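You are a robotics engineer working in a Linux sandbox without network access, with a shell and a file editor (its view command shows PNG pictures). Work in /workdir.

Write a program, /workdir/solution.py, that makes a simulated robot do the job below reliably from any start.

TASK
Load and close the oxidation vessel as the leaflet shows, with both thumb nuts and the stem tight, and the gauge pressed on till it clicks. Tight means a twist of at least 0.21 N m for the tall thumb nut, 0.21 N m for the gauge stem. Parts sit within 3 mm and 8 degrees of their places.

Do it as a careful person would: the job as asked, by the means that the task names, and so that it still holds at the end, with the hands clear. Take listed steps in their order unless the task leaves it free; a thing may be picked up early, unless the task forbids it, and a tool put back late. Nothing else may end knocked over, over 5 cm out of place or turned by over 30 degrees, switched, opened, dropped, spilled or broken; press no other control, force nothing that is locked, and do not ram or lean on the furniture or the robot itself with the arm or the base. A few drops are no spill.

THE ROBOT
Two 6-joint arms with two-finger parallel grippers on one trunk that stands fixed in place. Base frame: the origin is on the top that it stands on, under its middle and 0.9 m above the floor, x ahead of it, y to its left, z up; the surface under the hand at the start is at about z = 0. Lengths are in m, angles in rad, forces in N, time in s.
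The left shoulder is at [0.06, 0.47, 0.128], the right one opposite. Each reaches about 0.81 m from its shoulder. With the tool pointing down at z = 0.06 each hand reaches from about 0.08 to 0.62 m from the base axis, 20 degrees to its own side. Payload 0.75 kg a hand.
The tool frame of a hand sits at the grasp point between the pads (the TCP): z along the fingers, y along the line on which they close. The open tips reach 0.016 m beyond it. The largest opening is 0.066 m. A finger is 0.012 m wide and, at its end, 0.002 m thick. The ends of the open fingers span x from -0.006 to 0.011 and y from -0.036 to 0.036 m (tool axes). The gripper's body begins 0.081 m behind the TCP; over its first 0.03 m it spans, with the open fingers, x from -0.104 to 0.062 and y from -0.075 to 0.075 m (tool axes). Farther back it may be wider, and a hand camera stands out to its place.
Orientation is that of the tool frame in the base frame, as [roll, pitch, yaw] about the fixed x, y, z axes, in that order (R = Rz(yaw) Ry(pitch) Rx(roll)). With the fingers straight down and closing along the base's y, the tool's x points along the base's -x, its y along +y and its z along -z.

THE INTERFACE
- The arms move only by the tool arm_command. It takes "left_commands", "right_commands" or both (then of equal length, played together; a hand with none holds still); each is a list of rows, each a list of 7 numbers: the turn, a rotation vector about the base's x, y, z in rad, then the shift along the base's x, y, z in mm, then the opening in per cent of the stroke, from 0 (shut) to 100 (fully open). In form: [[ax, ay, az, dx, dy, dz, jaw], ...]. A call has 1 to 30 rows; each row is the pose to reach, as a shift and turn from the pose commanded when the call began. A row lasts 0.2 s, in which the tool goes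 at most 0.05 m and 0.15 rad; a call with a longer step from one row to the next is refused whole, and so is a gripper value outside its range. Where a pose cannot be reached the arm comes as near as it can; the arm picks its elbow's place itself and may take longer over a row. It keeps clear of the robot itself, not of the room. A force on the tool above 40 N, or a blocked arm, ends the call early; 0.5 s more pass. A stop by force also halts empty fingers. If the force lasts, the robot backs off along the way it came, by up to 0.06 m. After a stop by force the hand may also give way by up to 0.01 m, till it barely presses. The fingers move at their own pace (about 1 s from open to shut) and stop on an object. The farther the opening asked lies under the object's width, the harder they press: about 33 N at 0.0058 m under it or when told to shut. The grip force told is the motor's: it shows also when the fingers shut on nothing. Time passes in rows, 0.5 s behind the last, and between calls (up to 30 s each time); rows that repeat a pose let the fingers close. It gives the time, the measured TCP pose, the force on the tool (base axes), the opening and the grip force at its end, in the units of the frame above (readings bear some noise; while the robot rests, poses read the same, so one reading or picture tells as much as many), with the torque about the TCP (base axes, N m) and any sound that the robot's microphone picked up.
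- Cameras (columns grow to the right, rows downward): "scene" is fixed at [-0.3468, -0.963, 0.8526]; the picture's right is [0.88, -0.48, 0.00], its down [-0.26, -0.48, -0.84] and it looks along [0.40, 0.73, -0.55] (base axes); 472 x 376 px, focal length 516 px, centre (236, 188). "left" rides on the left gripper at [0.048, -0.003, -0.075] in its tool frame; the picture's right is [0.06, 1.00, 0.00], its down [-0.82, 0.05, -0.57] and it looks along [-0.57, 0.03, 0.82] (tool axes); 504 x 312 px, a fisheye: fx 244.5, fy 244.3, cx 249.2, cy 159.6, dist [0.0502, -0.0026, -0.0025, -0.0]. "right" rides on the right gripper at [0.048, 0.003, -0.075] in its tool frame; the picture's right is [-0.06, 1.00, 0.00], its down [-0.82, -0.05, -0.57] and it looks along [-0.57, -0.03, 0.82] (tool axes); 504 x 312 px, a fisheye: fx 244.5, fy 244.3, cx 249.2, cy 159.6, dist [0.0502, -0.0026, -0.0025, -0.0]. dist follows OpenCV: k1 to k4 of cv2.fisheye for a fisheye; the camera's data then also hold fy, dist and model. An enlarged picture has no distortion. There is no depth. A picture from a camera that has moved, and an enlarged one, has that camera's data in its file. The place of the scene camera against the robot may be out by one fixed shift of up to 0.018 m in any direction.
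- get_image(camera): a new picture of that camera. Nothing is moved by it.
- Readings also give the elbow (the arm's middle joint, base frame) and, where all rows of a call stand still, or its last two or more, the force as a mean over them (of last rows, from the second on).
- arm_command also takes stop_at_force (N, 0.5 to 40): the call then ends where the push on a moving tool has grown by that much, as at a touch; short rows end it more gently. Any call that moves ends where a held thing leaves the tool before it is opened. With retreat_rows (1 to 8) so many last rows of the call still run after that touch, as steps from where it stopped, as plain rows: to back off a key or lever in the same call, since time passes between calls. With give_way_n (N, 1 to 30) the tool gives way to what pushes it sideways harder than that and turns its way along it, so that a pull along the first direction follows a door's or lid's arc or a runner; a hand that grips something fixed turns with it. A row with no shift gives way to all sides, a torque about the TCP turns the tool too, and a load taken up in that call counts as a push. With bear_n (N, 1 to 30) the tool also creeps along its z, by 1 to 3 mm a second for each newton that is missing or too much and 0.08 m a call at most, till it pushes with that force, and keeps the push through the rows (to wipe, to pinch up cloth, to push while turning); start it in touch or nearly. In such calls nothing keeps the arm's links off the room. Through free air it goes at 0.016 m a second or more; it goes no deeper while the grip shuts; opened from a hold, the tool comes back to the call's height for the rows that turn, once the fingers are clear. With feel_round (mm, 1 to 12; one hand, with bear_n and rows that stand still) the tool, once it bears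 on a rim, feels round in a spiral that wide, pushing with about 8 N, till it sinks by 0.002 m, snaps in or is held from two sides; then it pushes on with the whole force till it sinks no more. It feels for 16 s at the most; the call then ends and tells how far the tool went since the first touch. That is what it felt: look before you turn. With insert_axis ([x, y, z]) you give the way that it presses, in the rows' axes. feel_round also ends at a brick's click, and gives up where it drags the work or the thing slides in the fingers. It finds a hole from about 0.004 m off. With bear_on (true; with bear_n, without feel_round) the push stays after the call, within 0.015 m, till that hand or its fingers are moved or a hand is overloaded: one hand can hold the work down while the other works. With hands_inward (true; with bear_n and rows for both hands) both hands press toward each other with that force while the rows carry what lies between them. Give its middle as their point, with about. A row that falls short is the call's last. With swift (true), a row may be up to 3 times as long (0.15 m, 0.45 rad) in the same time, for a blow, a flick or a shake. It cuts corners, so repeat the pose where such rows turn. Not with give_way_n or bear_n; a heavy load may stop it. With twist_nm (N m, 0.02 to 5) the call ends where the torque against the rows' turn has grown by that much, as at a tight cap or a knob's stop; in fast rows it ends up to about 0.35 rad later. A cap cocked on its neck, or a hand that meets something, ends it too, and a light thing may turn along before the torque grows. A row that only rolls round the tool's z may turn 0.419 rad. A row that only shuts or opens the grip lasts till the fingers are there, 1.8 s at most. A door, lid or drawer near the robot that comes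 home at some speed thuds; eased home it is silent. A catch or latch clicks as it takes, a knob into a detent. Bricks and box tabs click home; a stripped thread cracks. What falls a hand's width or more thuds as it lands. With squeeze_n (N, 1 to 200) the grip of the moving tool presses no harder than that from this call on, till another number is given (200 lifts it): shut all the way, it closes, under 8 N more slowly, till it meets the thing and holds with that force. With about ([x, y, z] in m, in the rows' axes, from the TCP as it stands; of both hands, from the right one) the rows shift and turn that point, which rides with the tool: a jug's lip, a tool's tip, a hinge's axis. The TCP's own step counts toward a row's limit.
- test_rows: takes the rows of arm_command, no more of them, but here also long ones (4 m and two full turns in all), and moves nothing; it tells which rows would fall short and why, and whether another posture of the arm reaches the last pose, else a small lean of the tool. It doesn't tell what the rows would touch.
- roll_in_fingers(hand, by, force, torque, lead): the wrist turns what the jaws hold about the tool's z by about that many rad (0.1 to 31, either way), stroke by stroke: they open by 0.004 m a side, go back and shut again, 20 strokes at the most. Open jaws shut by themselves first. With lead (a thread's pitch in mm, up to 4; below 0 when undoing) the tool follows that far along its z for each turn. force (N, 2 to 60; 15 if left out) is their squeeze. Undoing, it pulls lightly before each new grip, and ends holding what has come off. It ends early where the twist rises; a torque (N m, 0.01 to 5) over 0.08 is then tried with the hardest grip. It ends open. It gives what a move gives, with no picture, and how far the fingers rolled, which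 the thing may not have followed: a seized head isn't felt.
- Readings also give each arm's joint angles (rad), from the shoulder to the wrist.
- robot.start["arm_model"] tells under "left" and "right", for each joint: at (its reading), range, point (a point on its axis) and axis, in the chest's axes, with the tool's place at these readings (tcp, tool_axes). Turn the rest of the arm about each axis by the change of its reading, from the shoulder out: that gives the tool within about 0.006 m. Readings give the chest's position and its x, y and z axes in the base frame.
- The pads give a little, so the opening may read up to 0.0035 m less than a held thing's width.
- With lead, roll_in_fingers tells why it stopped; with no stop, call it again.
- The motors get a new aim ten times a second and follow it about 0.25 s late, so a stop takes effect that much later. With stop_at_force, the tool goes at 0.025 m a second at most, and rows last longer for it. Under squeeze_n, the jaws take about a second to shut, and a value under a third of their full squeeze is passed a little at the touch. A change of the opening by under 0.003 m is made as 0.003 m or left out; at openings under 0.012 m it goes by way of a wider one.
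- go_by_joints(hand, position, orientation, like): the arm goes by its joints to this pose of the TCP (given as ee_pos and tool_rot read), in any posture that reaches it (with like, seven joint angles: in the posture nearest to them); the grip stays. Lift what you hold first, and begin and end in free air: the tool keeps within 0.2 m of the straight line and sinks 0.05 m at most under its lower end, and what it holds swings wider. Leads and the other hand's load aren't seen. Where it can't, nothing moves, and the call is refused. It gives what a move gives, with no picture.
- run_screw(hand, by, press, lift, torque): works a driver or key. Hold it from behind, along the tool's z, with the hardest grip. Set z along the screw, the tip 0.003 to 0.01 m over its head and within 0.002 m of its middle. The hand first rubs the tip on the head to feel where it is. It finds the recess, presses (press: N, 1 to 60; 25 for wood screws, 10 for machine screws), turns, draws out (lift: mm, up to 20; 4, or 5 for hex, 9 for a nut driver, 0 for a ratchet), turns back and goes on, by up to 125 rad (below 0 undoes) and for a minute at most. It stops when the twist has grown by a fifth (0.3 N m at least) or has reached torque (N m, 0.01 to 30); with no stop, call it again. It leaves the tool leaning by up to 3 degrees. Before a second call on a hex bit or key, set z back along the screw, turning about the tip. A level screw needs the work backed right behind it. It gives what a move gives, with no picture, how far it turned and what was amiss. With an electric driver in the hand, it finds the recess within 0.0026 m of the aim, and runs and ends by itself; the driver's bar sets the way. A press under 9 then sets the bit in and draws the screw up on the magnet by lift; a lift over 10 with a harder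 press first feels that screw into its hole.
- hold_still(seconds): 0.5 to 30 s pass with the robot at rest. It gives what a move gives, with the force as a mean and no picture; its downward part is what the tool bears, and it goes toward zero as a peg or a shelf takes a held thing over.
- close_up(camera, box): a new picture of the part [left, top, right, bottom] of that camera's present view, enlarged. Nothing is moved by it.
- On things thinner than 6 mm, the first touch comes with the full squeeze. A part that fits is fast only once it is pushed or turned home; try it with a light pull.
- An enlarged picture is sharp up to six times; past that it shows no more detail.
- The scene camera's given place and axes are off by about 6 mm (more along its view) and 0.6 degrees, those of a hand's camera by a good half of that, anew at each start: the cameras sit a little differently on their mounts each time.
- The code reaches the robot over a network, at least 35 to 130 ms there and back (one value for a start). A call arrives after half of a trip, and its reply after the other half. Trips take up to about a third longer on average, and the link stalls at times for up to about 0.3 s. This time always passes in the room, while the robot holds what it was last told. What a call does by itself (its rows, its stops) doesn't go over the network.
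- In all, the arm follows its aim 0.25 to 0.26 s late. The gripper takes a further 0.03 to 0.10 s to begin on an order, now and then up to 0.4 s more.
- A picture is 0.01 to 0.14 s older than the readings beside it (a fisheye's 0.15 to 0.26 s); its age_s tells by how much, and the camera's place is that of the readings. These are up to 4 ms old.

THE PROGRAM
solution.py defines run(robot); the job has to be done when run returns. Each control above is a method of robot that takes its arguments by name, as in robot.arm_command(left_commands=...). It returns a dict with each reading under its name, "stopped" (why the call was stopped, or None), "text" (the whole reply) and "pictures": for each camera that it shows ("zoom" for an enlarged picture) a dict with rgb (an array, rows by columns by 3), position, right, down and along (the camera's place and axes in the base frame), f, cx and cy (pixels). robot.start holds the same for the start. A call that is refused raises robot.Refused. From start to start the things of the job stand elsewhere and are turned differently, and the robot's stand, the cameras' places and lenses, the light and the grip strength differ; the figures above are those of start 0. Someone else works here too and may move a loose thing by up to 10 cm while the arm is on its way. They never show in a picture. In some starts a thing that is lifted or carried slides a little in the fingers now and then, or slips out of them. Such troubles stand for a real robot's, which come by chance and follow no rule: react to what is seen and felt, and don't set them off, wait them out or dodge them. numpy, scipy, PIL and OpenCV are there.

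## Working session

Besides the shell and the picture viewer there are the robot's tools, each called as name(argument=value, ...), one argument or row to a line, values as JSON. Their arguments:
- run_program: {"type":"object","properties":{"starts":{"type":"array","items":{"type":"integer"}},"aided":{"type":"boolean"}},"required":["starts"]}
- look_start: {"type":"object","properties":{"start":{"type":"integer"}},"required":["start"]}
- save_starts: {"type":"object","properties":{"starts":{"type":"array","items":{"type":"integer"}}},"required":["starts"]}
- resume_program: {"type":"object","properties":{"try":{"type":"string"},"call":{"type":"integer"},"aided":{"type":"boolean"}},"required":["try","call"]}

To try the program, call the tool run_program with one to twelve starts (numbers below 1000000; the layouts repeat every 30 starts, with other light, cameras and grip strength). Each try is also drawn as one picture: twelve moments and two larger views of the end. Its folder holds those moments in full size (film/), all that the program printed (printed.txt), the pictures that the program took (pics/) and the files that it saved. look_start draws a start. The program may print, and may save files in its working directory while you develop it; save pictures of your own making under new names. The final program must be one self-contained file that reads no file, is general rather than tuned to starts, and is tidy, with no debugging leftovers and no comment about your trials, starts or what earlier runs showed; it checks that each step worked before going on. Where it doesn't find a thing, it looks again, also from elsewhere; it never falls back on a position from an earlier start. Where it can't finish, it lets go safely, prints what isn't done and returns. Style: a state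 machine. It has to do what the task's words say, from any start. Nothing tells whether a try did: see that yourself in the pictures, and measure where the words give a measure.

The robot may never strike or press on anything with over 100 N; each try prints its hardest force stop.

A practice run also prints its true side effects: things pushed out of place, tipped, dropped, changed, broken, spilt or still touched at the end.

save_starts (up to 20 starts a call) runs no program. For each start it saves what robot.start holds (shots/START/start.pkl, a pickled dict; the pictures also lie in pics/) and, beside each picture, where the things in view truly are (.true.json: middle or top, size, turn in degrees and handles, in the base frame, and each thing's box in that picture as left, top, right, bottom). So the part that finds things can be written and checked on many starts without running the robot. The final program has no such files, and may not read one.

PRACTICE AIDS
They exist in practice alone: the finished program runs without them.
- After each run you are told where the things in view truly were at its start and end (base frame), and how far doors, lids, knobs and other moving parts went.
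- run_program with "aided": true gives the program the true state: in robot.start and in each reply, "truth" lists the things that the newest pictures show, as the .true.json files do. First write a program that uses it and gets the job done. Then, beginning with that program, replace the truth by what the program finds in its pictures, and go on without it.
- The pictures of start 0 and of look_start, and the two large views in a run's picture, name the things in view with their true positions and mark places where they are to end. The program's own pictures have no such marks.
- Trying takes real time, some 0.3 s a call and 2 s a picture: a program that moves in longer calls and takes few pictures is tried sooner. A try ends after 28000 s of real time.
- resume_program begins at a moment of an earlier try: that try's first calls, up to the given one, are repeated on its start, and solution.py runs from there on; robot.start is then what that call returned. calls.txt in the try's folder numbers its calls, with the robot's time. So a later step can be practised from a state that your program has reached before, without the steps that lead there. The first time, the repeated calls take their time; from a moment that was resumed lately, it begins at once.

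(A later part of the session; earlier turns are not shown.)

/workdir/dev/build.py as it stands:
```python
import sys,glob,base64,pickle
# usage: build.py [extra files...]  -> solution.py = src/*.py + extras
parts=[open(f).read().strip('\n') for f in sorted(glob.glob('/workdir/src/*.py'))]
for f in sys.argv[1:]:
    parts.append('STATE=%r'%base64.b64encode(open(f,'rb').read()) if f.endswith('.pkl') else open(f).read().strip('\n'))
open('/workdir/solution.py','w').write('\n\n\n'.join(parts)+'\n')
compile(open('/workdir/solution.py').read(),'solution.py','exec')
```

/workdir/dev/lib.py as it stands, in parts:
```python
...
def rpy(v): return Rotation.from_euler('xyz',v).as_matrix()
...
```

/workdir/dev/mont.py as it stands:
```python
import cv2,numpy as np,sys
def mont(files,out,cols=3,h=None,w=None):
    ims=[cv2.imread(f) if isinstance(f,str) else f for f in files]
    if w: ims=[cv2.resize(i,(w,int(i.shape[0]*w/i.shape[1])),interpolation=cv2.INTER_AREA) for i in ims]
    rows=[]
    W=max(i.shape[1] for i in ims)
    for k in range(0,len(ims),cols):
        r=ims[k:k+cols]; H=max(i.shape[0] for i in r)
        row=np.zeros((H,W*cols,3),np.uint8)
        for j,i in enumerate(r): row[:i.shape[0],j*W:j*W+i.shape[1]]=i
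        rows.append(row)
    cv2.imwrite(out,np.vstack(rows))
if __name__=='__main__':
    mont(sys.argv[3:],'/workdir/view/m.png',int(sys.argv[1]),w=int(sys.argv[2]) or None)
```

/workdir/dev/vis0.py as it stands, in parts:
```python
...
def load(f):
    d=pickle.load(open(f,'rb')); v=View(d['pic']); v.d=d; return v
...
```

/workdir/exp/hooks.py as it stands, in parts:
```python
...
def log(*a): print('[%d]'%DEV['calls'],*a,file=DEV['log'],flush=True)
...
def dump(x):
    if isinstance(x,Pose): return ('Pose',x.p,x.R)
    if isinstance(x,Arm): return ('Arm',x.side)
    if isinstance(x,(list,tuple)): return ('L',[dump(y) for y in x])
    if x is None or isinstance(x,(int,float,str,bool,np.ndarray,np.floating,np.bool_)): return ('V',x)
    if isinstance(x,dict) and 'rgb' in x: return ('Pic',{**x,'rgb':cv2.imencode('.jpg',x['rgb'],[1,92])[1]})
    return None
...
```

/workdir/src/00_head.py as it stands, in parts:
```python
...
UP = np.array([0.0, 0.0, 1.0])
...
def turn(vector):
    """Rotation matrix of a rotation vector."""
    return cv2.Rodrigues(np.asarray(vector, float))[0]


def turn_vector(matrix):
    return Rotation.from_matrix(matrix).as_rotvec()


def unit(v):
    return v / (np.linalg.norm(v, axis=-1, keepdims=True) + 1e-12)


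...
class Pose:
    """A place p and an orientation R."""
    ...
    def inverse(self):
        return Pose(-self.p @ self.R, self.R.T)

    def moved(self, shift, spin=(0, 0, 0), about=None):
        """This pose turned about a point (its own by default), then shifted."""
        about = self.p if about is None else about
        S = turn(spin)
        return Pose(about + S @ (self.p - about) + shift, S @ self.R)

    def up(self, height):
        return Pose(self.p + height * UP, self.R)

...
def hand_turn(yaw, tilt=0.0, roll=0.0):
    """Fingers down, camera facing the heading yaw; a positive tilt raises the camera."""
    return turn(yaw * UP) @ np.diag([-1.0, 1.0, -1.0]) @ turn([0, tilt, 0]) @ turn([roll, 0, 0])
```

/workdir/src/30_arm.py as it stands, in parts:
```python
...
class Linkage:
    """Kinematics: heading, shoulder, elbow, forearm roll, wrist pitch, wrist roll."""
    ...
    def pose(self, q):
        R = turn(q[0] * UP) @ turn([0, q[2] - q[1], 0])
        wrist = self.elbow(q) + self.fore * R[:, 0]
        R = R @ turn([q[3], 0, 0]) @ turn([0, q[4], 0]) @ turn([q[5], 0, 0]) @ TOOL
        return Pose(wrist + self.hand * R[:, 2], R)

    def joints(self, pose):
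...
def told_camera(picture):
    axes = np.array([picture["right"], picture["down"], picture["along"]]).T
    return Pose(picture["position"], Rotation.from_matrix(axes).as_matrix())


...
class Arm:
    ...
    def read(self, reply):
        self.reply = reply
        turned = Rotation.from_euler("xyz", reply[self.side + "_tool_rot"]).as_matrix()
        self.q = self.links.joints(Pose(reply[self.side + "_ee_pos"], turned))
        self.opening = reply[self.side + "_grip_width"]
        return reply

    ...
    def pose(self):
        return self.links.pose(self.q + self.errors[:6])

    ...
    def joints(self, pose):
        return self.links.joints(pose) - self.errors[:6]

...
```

```bash
cd /workdir; python - <<'E'
exec(open('dev/lib.py').read())
np.set_printoptions(precision=1,suppress=True,linewidth=220)
L=pickle.load(open('runs/015_start4/L.pkl','rb'))
K=Linkage(pickle.load(open('shots/0/start.pkl','rb'))['arm_model']['left'],np.array([0,0,.128]))
G=lambda k:np.array([l[k] for l in L])
q0,goal,aim,slack,qs,top=map(G,('q0','goal','aim','slack','qs','top'))
print('late motion rms',(qs[:,1]-qs[:,0]).std(0)*1000,(qs[:,2]-qs[:,1]).std(0)*1000)
print('miss rms',(qs[:,2]-goal).std(0)*1000)
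R=turn(-goal[0,0]*UP)
P=lambda q:np.array([R@K.pose(x).p for x in q])*1000
print('tcp miss sd',(P(qs[:,2])-P(goal)).std(0),'late',(P(qs[:,2])-P(qs[:,0])).std(0))
t=(top-top.mean(0))@R.T*1000; print('vessel sd',t.std(0))
for j in range(6):
    d=(aim-qs[:,2])[:,j]*1000; s=np.sign((qs[:,2]-q0)[:,j]); m=abs(qs[:,2]-q0)[:,j]>.002
    c=np.polyfit(s[m],d[m],1); print(j,'play %.1f sag %.1f resid %.1f'%(c[0],c[1],(d[m]-np.polyval(c,s[m])).std()),'n',m.sum())
for j in(0,1,2,4):
    print('j',j); print('  want',(goal-q0)[:20,j]*1000); print('  got ',(qs[:,2]-q0)[:20,j]*1000); print('  lag ',(aim-qs[:,2])[:20,j]*1000)
print('rad',t[:20,0]);print('tan',t[:20,1]);print('z  ',t[:20,2])
E
```

```text
late motion rms [0.7 1.4 2.9 0.9 2.7 2. ] [0.5 1.6 2.6 1.  2.7 1.1]
miss rms [ 2.2  5.3 10.7  2.7 10.   9.6]
tcp miss sd [1.3 1.1 2.2] late [0.4 0.5 0.6]
vessel sd [0.3 0.1 0.2]
0 play 5.6 sag -3.8 resid 1.7 n 25
1 play 8.7 sag 44.9 resid 7.3 n 36
2 play 3.6 sag 52.5 resid 9.0 n 33
3 play 0.6 sag 10.5 resid 1.5 n 20
4 play -0.4 sag -56.6 resid 5.9 n 35
5 play 2.9 sag -6.0 resid 2.9 n 34
j 0
  want [ 0.6 -1.5  2.6  4.6 -0.7 -4.4  6.2 -0.   2.1  4.7 -2.6 -1.7  5.  -5.   5.6  4.8 -4.   1.6 -0.1  3.3]
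  got  [ 0.5  1.4  2.   3.7  2.4 -9.8  7.7  1.4  2.   5.2  0.7 -6.3  9.3 -8.   3.7  6.1 -3.   0.9  0.4  3.6]
  lag  [  0.4  -6.9   1.5   3.   -2.3  -6.6   3.8   2.4   2.4   1.9  -9.2  -8.7  -1.  -10.1   3.8   2.6 -10.3  -4.7  -5.4   1.6]
j 1
  want [  9.3  18.6   4.   -6.4  -7.8  26.6  -3.7   1.8  -8.5  16.1   2.9   3.6  10.5   6.   -5.5   4.1  22.5  15.7 -19.3  12.9]
  got  [  9.3  13.7  16.3  -9.5  -7.3  28.6   3.2   3.3 -15.9  17.8   7.    4.6   7.9   9.4  -9.9   5.2  12.9  25.3 -29.2  10.2]
  lag  [63.1 68.  55.6 36.7 36.2 56.2 29.1 37.3 33.1 53.4 49.3 48.2 50.8 47.4 29.8 50.7 60.3 50.8 38.7 63.5]
j 2
  want [ 23.1  21.9  10.3  -1.5 -27.8  54.2  -9.7  -0.2   0.   18.6   5.3  10.4  19.6  14.  -18.2  11.4  42.6  30.2 -42.3  31.6]
  got  [ 21.3  15.4  28.1  -1.  -34.   68.3  -2.7 -15.6   1.9  27.6   6.7   1.9  19.3  27.9 -33.3   7.5  32.7  50.5 -63.   32.7]
  lag  [67.8 74.3 56.5 51.6 50.2 48.1 29.1 44.4 42.7 45.6 44.1 52.7 52.9 39.  42.1 58.  67.9 47.6 56.2 67.2]
j 4
  want [-17.   -7.5  -6.1 -10.8  13.8 -31.9   4.5  -0.2  -8.5  -3.5  -9.2 -12.1 -14.6  -7.2   8.7 -16.1 -17.1 -23.6  24.1 -31.8]
  got  [-14.1  -9.9 -10.6 -13.4  21.6 -47.    3.3  14.2 -20.7  -8.2  -4.5  -0.5 -21.6 -16.8  24.3 -17.6 -11.8 -39.2  45.1 -39. ]
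  lag  [-66.4 -64.  -59.6 -57.  -57.7 -49.6 -41.5 -56.3 -50.7 -45.9 -50.7 -62.3 -55.2 -45.7 -54.2 -59.6 -64.9 -49.4 -63.3 -63.1]
rad [ 0.1  0.  -0.2 -1.7  0.1 -0.   0.  -0.2 -0.   0.   0.1  0.2  0.1  0.2 -0.   0.2  0.1  0.1  0.   0. ]
tan [-0.   0.1 -0.4 -0.1  0.2 -0.2  0.   0.1  0.1 -0.1  0.1 -0.2  0.1 -0.1  0.1 -0.  -0.  -0.   0.1 -0.2]
z   [-0.2  0.1 -0.2  0.1 -0.1  0.  -0.   0.5 -0.1 -0.2  0.3 -0.1 -0.2 -0.1  0.   0.   0.   0.   0.1 -0.1]
```

```bash
cd /workdir; python - <<'E'
exec(open('dev/lib.py').read())
np.set_printoptions(precision=1,suppress=True,linewidth=250)
L=pickle.load(open('runs/015_start4/L.pkl','rb'))
K=Linkage(pickle.load(open('shots/0/start.pkl','rb'))['arm_model']['left'],np.array([0,0,.128]))
G=lambda k:np.array([l[k] for l in L])
q0,goal,aim,slack,qs,top,F=map(G,('q0','goal','aim','slack','qs','top','F'))
def jac(q):
    a=K.pose(q); return np.array([np.r_[K.pose(q+d).p-a.p,turn_vector(K.pose(q+d).R@a.R.T)]/1e-6 for d in np.eye(6)*1e-6]).T
print(goal[0]*100)
tau=np.array([jac(q).T@f for q,f in zip(qs[:,2],F)]); KP=np.array([43,265,227,10.6,37,10.4])
for j in(0,1,2,4): print(j,'tau/kp',-tau[:24,j]/KP[j]*1000)
R=turn(-goal[0,0]*UP)
D=lambda a,b:np.array([np.r_[R@(K.pose(x).p-K.pose(y).p),R@turn_vector(K.pose(x).R@K.pose(y).R.T)] for x,y in zip(a,b)])*1000
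d=D(aim,qs[:,2])
for j,n in((0,'rad'),(1,'tan'),(2,'z'),(4,'pitch')): print('aim-q',n,d[:24,j])
for i in(1,2):
  for j in(1,2,4): print('late',i,j,(qs[:24,i,j]-qs[:24,i-1,j])*1000)
st=pickle.load(open('runs/014_start4/cp_cal.pkl','rb'))[2]
for f in('cal','over','aligned'):
    st=pickle.load(open(f'runs/014_start4/cp_{f}.pkl','rb'))[2]; print(f,st[3]['sag'][1]*1000,st[4]['sag'][1]*1000)
E
```

```text
[-113.4   81.1   67.6    6.1  169.9  173.4]
0 tau/kp [  8.9   1.8   7.8  -5.7   0.6  11.3   0.2  -8.4  -2.   16.2  -2.5 -12.7   3.9   5.6   3.2   8.4  -0.6   4.7   0.2   8.   -6.7   1.7  -3.2  -9. ]
1 tau/kp [ 1.3  0.5  2.   6.2  4.6 -0.2  2.8  3.   2.9 -0.9  0.9  4.3  1.   0.4  4.8  2.2 -1.   0.5  5.4  2.6 -0.3  2.7  0.4  5.9]
2 tau/kp [ 2.8  5.2  0.9 -8.9 -6.6  4.7 -6.6 -7.6 -5.2  7.7  2.6 -4.1  2.6  4.7 -8.3  0.4  7.1  5.9 -9.2  4.   6.2 -1.1  6.4 -4.7]
4 tau/kp [ 24.5  34.9  15.1 -28.8 -21.5  28.4 -28.2 -34.  -21.3  43.1  19.5  -7.4  20.5  31.2 -31.   12.8  39.2  37.1 -34.4  35.5  37.9   5.2  40.3  -3.4]
aim-q rad [-1.9 -3.8 -1.2  0.5  1.3 -1.7  1.6  1.6  1.1 -1.8 -0.2  0.8 -0.9 -0.3  2.2 -0.8 -1.9 -1.4  1.3 -2.5 -3.2 -1.3 -2.1  0.2]
aim-q tan [ 1.6 -1.8  2.8  3.7  1.3 -1.2  3.6  3.1  3.6  3.1 -2.6 -2.5  1.5 -3.2  4.1  3.6 -2.8  0.2 -1.   2.8 -2.2 -4.  -3.8 -3.7]
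aim-q z [12.  12.4 11.4  3.5  3.8 14.3  6.3  5.9  4.5 13.7 12.1  9.  10.2 12.6  2.9  8.8 10.5 11.6  3.2 12.5 12.5 11.9 12.8 12.6]
aim-q pitch [-61.8 -58.1 -58.4 -42.4 -43.9 -57.8 -41.7 -49.2 -41.6 -53.4 -56.5 -58.  -53.4 -54.5 -41.8 -52.6 -57.1 -53.1 -46.  -59.9 -56.9 -60.2 -58.1 -61.7]
late 1 1 [ 1.7  1.4  0.9 -3.2 -0.1  0.1 -0.6 -1.6 -0.7  3.2  1.1 -1.3  1.2  0.8  1.2  0.7  0.9  2.3 -0.5  1.3  0.9  0.6  0.4  0.8]
late 1 2 [ 1.2  1.7  1.6 -4.4 -0.4 -0.1 -0.9 -3.6 -0.9  4.   1.2 -4.9  9.5  1.1  2.   0.8  0.6  3.6 -0.8  1.3  1.2 -0.1  0.7 -2.7]
late 1 4 [  1.7  -1.2  -0.7   1.2  -0.3   0.2   0.5   0.7   0.3  -2.9  -1.1   2.9 -11.9  -0.   -2.9  -0.1  -1.7  -3.3   0.4  -1.9  -0.3  -0.3  -0.3   3.6]
late 2 1 [-0.1  1.2  1.2  1.5 -0.6  1.2 -0.2 -0.2 -0.6  0.6 -0.3  0.6  1.3  0.1 -0.8 -0.4  0.1  0.3 -1.8  0.3  0.5 -0.1  0.6  1.7]
late 2 2 [-0.9  1.6  0.7  2.8 -1.3  1.4 -0.4 -6.7 -0.7  0.8 -0.9  0.2  1.4 -0.5 -1.7 -1.3 -0.1  0.2 -1.8 -0.1  0.3 -0.9  0.7  1.9]
late 2 4 [ 0.8 -1.5  4.3 -3.2  0.7 -0.2  0.1  7.5  0.1 -0.1  0.6 -0.1  2.6  0.6  0.9  0.9  0.2  0.2  1.8  0.4  0.3  0.8 -0.1 -2.3]
cal [  6.8  26.3  44.4 -13.6 -52.   10.3] [ 40.5  10.9  41.8 -32.2 -28.8  37.5]
over [ -4.7  47.9  60.    6.6 -60.   -6.8] [ 40.5  10.9  41.8 -32.2 -28.8  37.5]
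aligned [ -2.3  38.7  41.9   6.6 -54.  -10.9] [ 40.5  10.9  41.8 -32.2 -28.8  37.5]
```

```bash
cd /workdir; grep -c . runs/014_start4/log.txt; grep -E "NOTE|STOP" runs/014_start4/log.txt; python - <<'E'
exec(open('dev/lib.py').read())
np.set_printoptions(precision=1,suppress=True,linewidth=250)
L=pickle.load(open('runs/015_start4/L.pkl','rb'))
K=Linkage(pickle.load(open('shots/0/start.pkl','rb'))['arm_model']['left'],np.array([0,0,.128]))
G=lambda k:np.array([l[k] for l in L])
q0,goal,aim,slack,qs,top,F=map(G,('q0','goal','aim','slack','qs','top','F'))
R=turn(-goal[0,0]*UP)
D=lambda a,b:np.array([np.r_[R@(K.pose(x).p-K.pose(y).p),R@turn_vector(K.pose(x).R@K.pose(y).R.T)] for x,y in zip(a,b)])*1000
for i in(1,2):
    d=D(qs[:,i],qs[:,i-1])
    for j,n in((0,'rad'),(1,'tan'),(2,'z'),(3,'rx'),(4,'pitch'),(5,'rz')): print('late',i,n,d[:30,j])
print((F[:30,:3]@R.T).T)
S=pickle.load(open('shots/4/start.pkl','rb')); print(S['left_ee_pos'],S['left_tool_rot'],S['right_ee_pos'],S['right_tool_rot'])
for i in range(5,12):
    S=pickle.load(open(f'shots/{i}/start.pkl','rb')); print(S['left_ee_pos'],S['left_tool_rot'],S['right_ee_pos'],S['right_tool_rot'])
E
```

```text
40
late 1 rad [-0.6 -0.1 -0.2  0.7  0.1 -0.   0.1  0.5  0.1 -0.3 -0.   0.3  0.8 -0.2  0.2 -0.1  0.2 -0.1  0.1  0.1 -0.2  0.  -0.1 -0.3 -0.2  0.1  0.7 -0.5 -0.1  0.4]
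late 1 tan [-0.2 -0.   0.3  0.2  0.  -0.1  0.2  0.4  0.3  0.1 -0.1 -0.6  1.2 -0.2  0.4  0.2 -0.5  0.  -0.   0.2  0.1 -0.1 -0.2 -0.9 -0.   0.   0.4 -0.2  0.6  0.1]
late 1 z [ 0.5  0.2 -0.  -0.3  0.1  0.1  0.   0.3 -0.1  0.4  0.2  0.8 -2.2  0.1 -0.   0.1  0.3  0.1  0.   0.3  0.1  0.3 -0.   1.2 -0.3  0.4 -0.   0.2  0.2  0.2]
late 1 rx [-0.8 -2.1  0.   0.  -0.1 -0.  -0.   1.8 -0.  -0.3 -0.2 -2.1  1.5 -0.  -0.3  0.  -0.3 -0.3 -0.   0.7 -0.  -0.1  0.   0.  -1.7 -0.   2.5  0.3 -0.3  1.1]
late 1 pitch [ 1.1 -0.9  0.   0.  -1.   0.   0.  -1.3 -0.  -2.  -1.  -0.7 -3.5  0.  -2.   0.  -2.  -2.  -0.  -2.1 -0.  -1.   0.   0.   2.3 -0.  -3.4  2.  -2.   0.8]
late 1 rz [ 0.1 -0.1  0.   0.   4.9 -0.   2.  -0.1  2.  -0.1 -0.1 -2.1 -0.2  3.  -0.1 -0.  -2.1 -0.1 -0.   3.9 -0.  -0.1 -0.   0.  -6.9  0.  -1.2  1.1 -0.1  3.1]
late 2 rad [-0.  -0.  -1.   0.1  0.1 -0.3  0.  -0.5  0.1 -0.1  0.  -0.  -0.8 -0.   0.1  0.  -0.  -0.1  0.  -0.1 -0.1 -0.  -0.1  0.  -0.2 -0.1 -0.5  0.  -0.1  0.1]
late 2 tan [ 0.  -0.1  0.4  0.2 -0.  -0.3  0.1  0.2  0.   0.2 -0.1 -0.3  0.4 -0.1  0.   0.1 -0.1  0.  -0.1  0.  -0.  -0.  -0.  -0.1  0.1  0.   0.6 -0.1  0.   0. ]
late 2 z [ 0.2  0.1  0.4 -0.1  0.1  0.2  0.   1.9 -0.1  0.1  0.1  0.3  0.3  0.2  0.1  0.2  0.1  0.1 -0.4  0.2  0.2  0.2  0.1  0.3  0.1 -0.1 -0.4  0.2  0.1 -0. ]
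late 2 rx [-0.  -0.1  1.6 -1.3  0.  -1.   0.   0.2 -0.  -0.   0.   3.9  2.5  0.  -0.  -0.   0.  -0.   0.3 -0.   0.  -0.   0.   0.7 -0.3 -0.1 -1.5  0.   0.  -0.3]
late 2 pitch [-0.  -1.   3.8 -1.8 -0.   0.2 -0.   1.   0.  -0.  -0.  -0.6  2.6 -0.   0.  -0.  -0.  -0.   2.  -0.   0.  -0.  -0.  -2.1 -2.   6.1  3.3  0.   0.  -2. ]
late 2 rz [-0.  -0.1  0.2 -0.1 -0.  -4.  -0.   0.1 -0.   0.  -0.  -0.  -0.8  0.   0.   0.  -0.   1.  -2.9  0.  -0.   0.  -0.  -0.1 -0.1  2.3 -0.8 -0.  -0.   1.9]
[[ 4.   6.3  2.4 -5.4 -4.1  5.2 -5.4 -6.6 -3.6  8.3  3.8 -1.3  3.9  5.6 -6.   2.   7.6  7.1 -6.7  6.9  6.8  0.8  7.8 -0.8  5.4 -6.8 -6.3  1.8  7.3 -2.4]
 [-0.7  0.  -0.8  0.3 -0.2 -1.  -0.   0.5  0.1 -1.2  0.4  0.9 -0.3 -0.3 -0.5 -0.6  0.2 -0.1 -0.3 -0.4  0.6 -0.   0.4  0.8 -0.1  0.4 -0.2  1.2 -0.4 -0.2]
 [-0.4  0.5 -0.9 -3.9 -3.   0.7 -2.2 -2.6 -1.8  1.6  0.1 -2.4  0.   0.4 -3.4 -1.   1.6  0.7 -3.8 -0.4  0.9 -1.4  0.9 -3.3  0.3 -4.5 -3.9 -0.9  1.7 -0.5]]
[0.2948, 0.1966, 0.2585] [3.128, -0.014, 3.14] [0.2852, -0.0343, 0.2566] [-3.122, -0.011, -3.129]
[0.2998, 0.1887, 0.2986] [3.126, -0.014, 3.14] [0.2771, -0.0759, 0.279] [-3.122, -0.012, -3.133]
[0.2854, 0.0423, 0.257] [3.122, -0.01, 3.136] [0.2868, -0.207, 0.2901] [-3.131, -0.014, -3.136]
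[0.3157, 0.2757, 0.3338] [3.129, -0.016, 3.141] [0.3455, -0.0671, 0.2561] [-3.123, -0.014, -3.133]
[0.3623, 0.2873, 0.2786] [3.131, -0.016, 3.14] [0.3402, -0.092, 0.2567] [-3.122, -0.012, -3.135]
[0.311, 0.1688, 0.2576] [3.124, -0.014, 3.138] [0.3422, -0.081, 0.2562] [-3.124, -0.014, -3.133]
[0.2737, 0.225, 0.3013] [3.127, -0.012, 3.138] [0.3451, -0.0716, 0.2563] [-3.122, -0.012, -3.133]
[0.3097, 0.1706, 0.2576] [3.124, -0.014, 3.136] [0.266, -0.1115, 0.2943] [-3.124, -0.012, -3.134]
```

```bash
cd /workdir; python - <<'E'
exec(open('dev/lib.py').read())
np.set_printoptions(precision=1,suppress=True,linewidth=250)
L=pickle.load(open('runs/015_start4/L.pkl','rb'))
K=Linkage(pickle.load(open('shots/0/start.pkl','rb'))['arm_model']['left'],np.array([0,0,.128]))
G=lambda k:np.array([l[k] for l in L])
q0,goal,aim,slack,qs,top,F=map(G,('q0','goal','aim','slack','qs','top','F'))
R=turn(-goal[0,0]*UP)
D=lambda a,b:np.array([np.r_[R@(K.pose(x).p-K.pose(y).p),R@turn_vector(K.pose(x).R@K.pose(y).R.T)] for x,y in zip(a,b)])*1000
d=D(q0[1:],qs[:-1,2])
for j,n in((0,'rad'),(1,'tan'),(2,'z'),(3,'rx'),(4,'pitch'),(5,'rz')): print('pic-read',n,d[:30,j])
# regress achieved step on commanded step
da=D(aim[1:],aim[:-1]); dq=D(qs[1:,2],qs[:-1,2])
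for j in range(6): print(j,'cmd',da[:22,j],'\n  got',dq[:22,j])
E
sed -n 1,14p runs/015_start4/calls.txt; sed -n 100,112p runs/015_start4/calls.txt
```

```text
pic-read rad [ 0.4  0.2  0.2 -0.1  0.3  0.3  0.2  0.2  0.2  0.3  0.5  0.2  0.5  0.3  0.2  0.3  0.1  0.4  0.3  0.4  0.1  0.5  0.5  0.7  0.3  0.2  0.4  0.2  0.5 -0.1]
pic-read tan [-0.3 -0.3 -0.3 -0.5 -0.1 -0.6 -0.6 -0.3 -0.1 -0.2 -0.2 -0.4 -0.3 -0.7 -0.2 -0.2 -0.4 -0.3  0.  -0.4 -0.2 -0.6 -0.5 -0.1 -0.2 -0.4 -0.4 -0.2 -0.4 -0.3]
pic-read z [ 0.   0.1 -0.3  0.3 -0.3  0.1  0.2  0.4  0.2 -0.1  0.4 -0.1 -0.   0.1 -0.   0.2  0.  -0.   0.2  0.   0.1  0.1  0.1 -0.1  0.   0.1  0.2  0.   0.  -0.1]
pic-read rx [ 0.9  2.3  2.   1.6  1.4  0.8  1.6  1.   2.2  1.4  1.4 -0.1  1.8  1.1  2.3  1.   1.3  1.2  0.9  0.7  0.4  1.6  2.2  0.7  0.4  1.5  1.7  1.2  0.5  0.2]
pic-read pitch [3.2 3.7 4.8 5.1 3.3 4.5 3.1 2.3 3.9 4.3 3.2 3.5 3.7 2.9 3.9 3.5 4.  3.7 2.8 4.1 4.1 3.3 3.6 3.5 4.  3.  4.2 2.5 3.  3.9]
pic-read rz [-0.3 -0.4 -0.2  0.5 -0.5 -0.1  0.6  0.6  1.  -0.5  0.5  0.2  1.1  0.3  0.3  1.1  0.8 -0.1  0.2  1.3  1.4 -0.   0.8 -0.5  0.2  0.3  0.9  0.7  1.1  0.1]
0 cmd [-2.8 -0.6  5.3  2.1 -5.8  3.1 -0.5  4.7 -6.7  1.3  1.1 -0.9 -0.5  3.8 -0.8 -4.4 -1.2  5.9 -1.5 -2.  -1.9  0.9] 
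  got [-0.9 -3.2  3.6  1.4 -2.8 -0.2 -0.4  5.1 -3.7 -0.3  0.1  0.8 -1.1  1.3  2.2 -3.3 -1.8  3.3  2.3 -1.2 -3.7  1.7]
1 cmd [-3.4  4.9  2.1 -2.1 -7.2  7.7 -1.   0.8  2.3 -5.9 -3.6  8.1 -9.2  7.9  2.  -8.4  2.8 -0.6  4.4 -4.3 -2.9  0. ] 
  got [-0.1  0.4  1.2  0.3 -4.6  2.9 -0.5  0.3  2.7 -0.2 -3.7  4.1 -4.5  0.7  2.5 -2.  -0.1  0.6  0.6  0.7 -1.1 -0.2]
2 cmd [  2.8  -1.  -12.7   7.    4.5  -5.4   6.   -9.7  10.3  -0.2  -0.9  -0.6  -1.3  -4.8   6.4  -1.3  -1.1  -4.5   4.9   1.8   2.4  -1.6] 
  got [ 2.4 -0.  -4.8  6.7 -6.   2.5  6.4 -8.2  1.1  1.4  2.1 -1.8 -3.6  4.9  0.4 -3.  -2.2  3.9 -4.4  1.7  3.  -2.5]
3 cmd [-1.5  4.3  0.3  0.5  3.1 -5.6  1.5 -0.4  3.8 -2.1  0.  -0.2 -1.1  1.2 -0.2  2.1 -0.3  1.2 -4.9  3.5 -4.3  8.1] 
  got [-1.9  0.9  0.  -0.1  3.6 -2.  -1.  -1.3  3.  -0.2 -0.  -1.   0.6 -1.2  0.1 -0.1  0.4  4.5 -5.3  3.3 -5.5  0.7]
4 cmd [ -2.4   6.   15.9  -2.7 -16.1  16.1  -7.    5.5  -5.   -4.2  -1.3  -1.6   2.9  18.2 -23.4   8.1  -6.5  22.8 -28.4   4.8   6.5 -12. ] 
  got [ -6.    6.1  -0.   -1.   -2.6   0.3   0.2  -1.8   6.6  -1.    0.   -6.1   4.1   5.2 -12.3  12.3 -10.4  15.6 -14.3   1.5  10.  -14.5]
5 cmd [ 14.1 -21.1  12.5  14.1 -42.   46.8 -31.1  27.9 -24.6  11.5 -17.4   8.9   7.5 -12.4  25.3 -38.8  25.2 -12.9  23.7 -28.1  18.5 -23.9] 
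  got [ 15.6 -18.6   0.   20.9 -34.1  34.  -27.   20.9 -12.6   7.9  -7.   -2.4  14.3 -18.7  20.3 -16.3   7.4  -7.   11.1 -10.9  11.5 -16.8]
1 3.2 s arm_command
2 6.0 s arm_command
3 6.1 s close_up
4 8.2 s arm_command
5 8.2 s close_up
6 11.8 s arm_command
7 11.8 s close_up
8 13.7 s arm_command
9 13.8 s close_up
10 15.6 s arm_command
11 15.7 s close_up
12 17.9 s arm_command
13 17.9 s close_up
14 22.4 s arm_command
100 160.0 s arm_command
101 160.1 s close_up
102 161.0 s arm_command
103 162.5 s arm_command
104 163.3 s arm_command
105 164.4 s hold_still
106 165.5 s hold_still
107 165.5 s close_up
108 166.6 s arm_command
109 167.6 s hold_still
110 168.7 s hold_still
111 168.8 s close_up
112 169.8 s arm_command
```

```bash
cd /workdir; python - <<'E'
exec(open('dev/lib.py').read())
np.set_printoptions(precision=5)
for h in('left','right'):
    M=[]
    for f in glob.glob('runs/00[89]_start*/*.pkl'):
        d=pickle.load(open(f,'rb'))
        if d.get('side')==h and 'pic' in d:
            m=Pose(d['r'][h+'_ee_pos'],rpy(d['r'][h+'_tool_rot'])).inverse()@told_camera(d['pic']); M.append(np.r_[m.p,Rotation.from_matrix(m.R).as_euler('XYZ'),Rotation.from_matrix(m.R).as_euler('xyz')])
    print(h,len(M),np.median(M,0),np.std(M,0)[:6])
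E
cat > exp/e6.py <<'E'
import pickle
def run(robot):
    s='right'; K=Linkage(robot.start['arm_model'][s],np.array([0,0,.128]))
    rd=lambda r:Pose(r[s+'_ee_pos'],Rotation.from_euler('xyz',r[s+'_tool_rot']).as_matrix())
    robot.arm_command(left_commands=[[0,0,0,0,40*i,0,100] for i in range(1,5)])
    C=[rd(robot.start),rd(robot.start)]; log=[]
    def note(r,tag,goal): C[1]=rd(r); log.append((tag,K.joints(C[0]),K.joints(C[1]),np.array(r[s+'_joint angles']),None if goal is None else K.joints(goal),r['clock']))
    def rows(poses,tag,goal=None):
        r=robot.arm_command(right_commands=[[*map(float,turn_vector(P.R@C[0].R.T)),*map(float,(P.p-C[0].p)*1000),100] for P in poses])
        C[0]=poses[-1]; note(r,tag,goal)
    T=Pose([.27,-.02,.17],hand_turn(0.6)); q0=K.joints(C[0]); q1=K.joints(T)
    rows([K.pose(q0+(q1-q0)*t) for t in np.linspace(0,1,9)[1:]],'go')
    for i in range(14): note(robot.hold_still(seconds=.5),'hold',None)
    for i in range(14): rows([C[0]],'zero')
    rng=np.random.default_rng(0); rad=unit((T.p-K.shoulder)*[1,1,0]); tan=np.cross(UP,rad)
    for k in range(6):
        g=T.moved(rng.uniform(-.003,.003,3))
        for i in range(7): rows([C[0].moved(g.p-C[1].p)],'S1',g)
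    play=np.array([5.5,8,4,0,0,0])*.001; sl=np.zeros(6)
    for k in range(8):
        g=T.moved(rng.uniform(-.003,.003,3))
        for i in range(5):
            g=Pose(g.p,C[1].R); dq=K.joints(g)-K.joints(C[1]); s2=np.clip(sl+dq/.002,-1,1)
            rows([K.pose(K.joints(C[0])+dq+play*(s2-sl))],'S2',g); sl=s2
    back=.012*UP+.009*tan+.004*rad
    for k in range(8):
        g=T.moved(rng.uniform(-.003,.003,3))
        for i in range(3):
            P=C[0].moved((g.p-C[1].p)); rows([P.moved(back),P.moved(back),P.moved(back*.5),P.moved(back*.15),P,P],'S3',g)
        for i in range(3): g=g.up(-.002); rows([C[0].up(-.002)],'D',g)
    pickle.dump(log,open('log.pkl','wb'))
E
python dev/build.py exp/e6.py
```

```text
left 105 [ 0.04785 -0.00276 -0.07422 -0.04246 -0.61063  1.49789 -0.61191  0.0007   1.51109] [0.0003  0.0003  0.00025 0.00141 0.00127 0.00121]
right 101 [ 0.048    0.00292 -0.07436  0.0415  -0.61189  1.64416 -0.613    0.00063  1.63087] [0.0002  0.00016 0.00016 0.00152 0.0013  0.00115]
```

run_program(
  starts=[0],
  aided=true,
)

```text
start 0: the program ran to its end; ended at 163 s after 160 calls; force stops 0; side effects: none; picture: runs/016_start0/film.png
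truly, at the start (base frame, m): glass liner middle [0.368, -0.113, 0.042], turned 10.0 degrees; copper coil middle [0.3, 0.113, 0.037], turned -103.0 degrees; white liner cover middle [0.444, 0.242, 0.009], turned -85.0 degrees; hold-down spring middle [0.162, 0.303, 0.008], turned -74.0 degrees; black seal ring middle [0.081, 0.216, 0.018], turned -89.0 degrees; steel vessel head middle [0.276, -0.347, 0.025], turned 48.0 degrees; copper gasket middle [0.108, -0.165, 0.017], turned -81.0 degrees; tall thumb nut middle [0.08, -0.042, 0.016], turned 87.0 degrees; tall thumb nut middle [0.328, -0.041, 0.012], turned -37.0 degrees; gauge stem middle [0.327, -0.196, 0.012], turned -126.0 degrees; pressure gauge middle [0.215, -0.136, 0.02], turned 123.0 degrees; leaflet middle [0.55, -0.171, 0.133], turned -99.0 degrees; rib board middle [0.082, 0.156, 0.008], turned -89.0 degrees; peg board middle [0.106, -0.153, 0.011], turned -81.0 degrees
truly, at the end (base frame, m): glass liner middle [0.368, -0.113, 0.042], turned 10.0 degrees; copper coil middle [0.3, 0.113, 0.037], turned -103.0 degrees; white liner cover middle [0.444, 0.242, 0.009], turned -85.0 degrees; hold-down spring middle [0.162, 0.303, 0.008], turned -74.0 degrees; black seal ring middle [0.081, 0.216, 0.018], turned -89.0 degrees; steel vessel head middle [0.276, -0.347, 0.025], turned 48.0 degrees; steel washer middle [0.082, 0.146, 0.017], turned -89.0 degrees; steel washer middle [0.083, 0.096, 0.017], turned -89.0 degrees; copper gasket middle [0.108, -0.165, 0.017], turned -81.0 degrees; tall thumb nut middle [0.08, -0.042, 0.016], turned 87.0 degrees; tall thumb nut middle [0.328, -0.041, 0.012], turned -37.0 degrees; gauge stem middle [0.327, -0.196, 0.012], turned -126.0 degrees; pressure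 gauge middle [0.215, -0.136, 0.02], turned 123.0 degrees; peg board middle [0.106, -0.153, 0.011], turned -81.0 degrees; rib board middle [0.082, 0.156, 0.008], turned -89.0 degrees; leaflet middle [0.55, -0.171, 0.133], turned -99.0 degrees
```

```bash
cd /workdir; python - <<'E'
exec(open('dev/lib.py').read())
np.set_printoptions(precision=1,suppress=True,linewidth=250)
L=pickle.load(open('runs/016_start0/log.pkl','rb'))
K=Linkage(pickle.load(open('shots/0/start.pkl','rb'))['arm_model']['right'],np.array([0,0,.128]))
R=turn(-L[0][1][0]*UP)
D=lambda x,y:np.r_[R@(K.pose(x).p-K.pose(y).p),R@turn_vector(K.pose(x).R@K.pose(y).R.T)]*1000
S=[l for l in L if l[0] in('go','hold','zero')]
print((np.array([l[3]-S[0][3] for l in S])[:,[0,1,3,4,5,6]].T*1000).round().astype(int))
print(np.array([D(l[2],S[0][2]) for l in S]).T[:3])
for tag,n in(('S1',7),('S2',5),('S3',3),('D',3)):
    d=np.array([D(l[2],l[4]) for l in L if l[0]==tag]).reshape(-1,n,6)
    print(tag,'rms by iteration rad',np.sqrt((d[...,0]**2).mean(0)),'tan',np.sqrt((d[...,1]**2).mean(0)),'z',np.sqrt((d[...,2]**2).mean(0)))
    print('  rad',*d[:5,:,0]); print('  tan',*d[:5,:,1]); print('  z',*d[:5,:,2])
E
```

```text
[[  0   0   0   0   0   0   0   0   0   2   2   2   2   2   2   2   2   2   2   2   2   2   2   2   2   2   2   2   2]
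 [  0  -1  -1  -1  -1  -3  -3  -3  -3  -5  -5  -5  -5  -7  -7  -7  -7  -7  -7  -7  -8  -8  -8  -8  -8  -8  -8  -8 -10]
 [  0   1   3   3   3   5   5   5   5   5   7   7   7   7   7   7   7   7   7   8   8   8   8   8   8   8   8   8   8]
 [  0   0   0   0   0   0   0   0   0   0   0  -2  -2  -2  -2  -2  -2  -2  -2  -2  -2  -2  -2  -2  -2  -2  -2  -2  -2]
 [  0   0   0   0   0  -1  -1  -1  -1  -1  -1  -1  -1  -1  -1  -1  -1  -1  -1  -1  -1  -1  -1  -1  -1  -1  -1  -1  -1]
 [  0   0   0   0   0   0   0   0   0   0   0  -2  -2  -2  -2  -2  -2  -2  -2  -2  -2  -2  -2  -2  -2  -2  -2  -2  -2]]
[[ 0.  -0.2 -0.4 -0.5 -0.6 -0.6 -0.7 -0.7 -0.8 -0.8 -1.  -1.1 -1.1 -1.2 -1.2 -1.2 -1.3 -1.5 -1.5 -1.5 -1.5 -1.5 -1.5 -1.6 -1.6 -1.6 -1.6 -1.7 -1.7]
 [ 0.   0.   0.1  0.1  0.2  0.2  0.5  0.6  0.5  0.6  0.7  0.4  0.5  0.4  0.5  0.5  0.6  0.6  0.6  0.6  0.7  0.7  0.7  0.8  0.8  0.9  0.9  1.   1. ]
 [ 0.   0.   0.1  0.2  0.3  0.3  0.5  0.6  0.8  0.9  1.   1.   1.1  1.2  1.3  1.4  1.5  1.5  1.6  1.6  1.7  1.8  1.9  2.   2.   2.2  2.3  2.4  2.4]]
S1 rms by iteration rad [1.5 1.9 0.9 1.7 1.5 1.4 1.7] tan [2.7 0.7 0.8 0.6 0.6 0.6 0.6] z [6.7 3.8 4.4 4.4 3.7 4.7 3.8]
  rad [-1.6 -1.  -0.   0.9  2.4  1.  -0.6] [-2.1 -0.8  1.1  1.8  0.1 -2.3 -0.9] [ 1.5  1.4  0.3 -1.5 -2.2 -0.6  2.4] [ 1.1  0.2 -1.4 -1.5 -0.2  1.   2.8] [ 0.9 -3.  -0.8  2.6  0.5 -1.8 -1.3]
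  tan [ 1.4  1.2  1.4  0.2 -0.2 -0.2 -0.2] [-5.1  0.1  0.3  0.2  0.3  0.2  0.1] [ 3.7 -0.4 -0.7 -0.9 -0.7 -0.8 -0.7] [ 0.9  0.9  0.9  0.8  0.7  0.6 -0.6] [-0.7 -0.7 -0.7 -0.7 -0.6 -0.8 -0.8]
  z [ 0.9  2.4  2.2  2.3  1.3 -4.  -4.6] [ 3.1  3.6  1.3 -0.2 -4.9 -4.7  5. ] [ 6.1 -1.5 -4.2 -4.2  0.2  5.4  4.6] [-1.1 -3.4 -3.5  0.7  3.1  2.2  1.4] [-12.1  -5.5   7.2   7.7  -6.4  -6.8   3.7]
S2 rms by iteration rad [1.6 0.5 0.9 1.  0.9] tan [1.2 0.8 0.8 0.8 0.6] z [2.1 2.  1.2 1.1 1.7]
  rad [ 2.3  1.  -0.9 -1.4 -1.2] [ 0.7  0.8  0.8  0.8 -0.2] [-1.  -0.2  0.1  1.1  0.7] [-2.4  0.2  1.3  0.1 -2. ] [ 2.1  0.6 -1.3 -1.5 -0. ]
  tan [ 2.1  0.  -0.4 -0.7 -0.4] [ 0.8  1.5 -0.4 -0.5  0.3] [ 0.1 -0.9 -1.5  0.3  0.3] [ 2.  -0.8 -1.4  0.   0.9] [0.1 0.3 0.3 0.2 0.2]
  z [-2.8 -3.8  0.5  1.   1.3] [-0.7 -0.1  0.1 -1.6 -2.1] [ 0.2  1.1  1.   1.1 -2.8] [ 1.4  1.4 -0.2 -1.7 -0.9] [ 0.8 -0.5 -0.   1.1  1.4]
S3 rms by iteration rad [1.5 0.7 0.5] tan [2.5 0.8 1. ] z [1.7 2.  2.3]
  rad [ 3.8 -0.5 -0.3] [ 0.3 -0.7 -0.3] [-0.8  1.1 -0.5] [0.  0.3 0.5] [ 0.1 -0.3 -0.2]
  tan [ 6.9  0.2 -1. ] [-0.4 -0.1  0.6] [-0.   0.6  0.8] [ 1.  -1.9  0.9] [0.2 0.1 0.4]
  z [-2.1 -4.1  1.5] [ 1.  -1.7  0.3] [ 0.1 -0.4 -3.7] [ 1.9 -0.1  1.9] [-2.5  0.5  0.2]
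D rms by iteration rad [0.5 0.3 0.4] tan [0.7 0.6 0.7] z [2.3 2.5 2.6]
  rad [0.  0.2 0.3] [-0.   0.2  0.7] [-0.3 -0.  -0.5] [-0.4 -0.1 -0. ] [ 0.  -0.3 -0.1]
  tan [-1.  -1.3 -1.2] [0.6 0.1 0.3] [ 0.6  0.5 -0. ] [0.9 0.9 0.8] [0.4 0.1 0.2]
  z [1.9 3.2 2.4] [1.1 2.4 2.4] [-2.2 -2.2 -3.6] [0.  0.7 0.4] [ 1.3 -0.   0.6]
```

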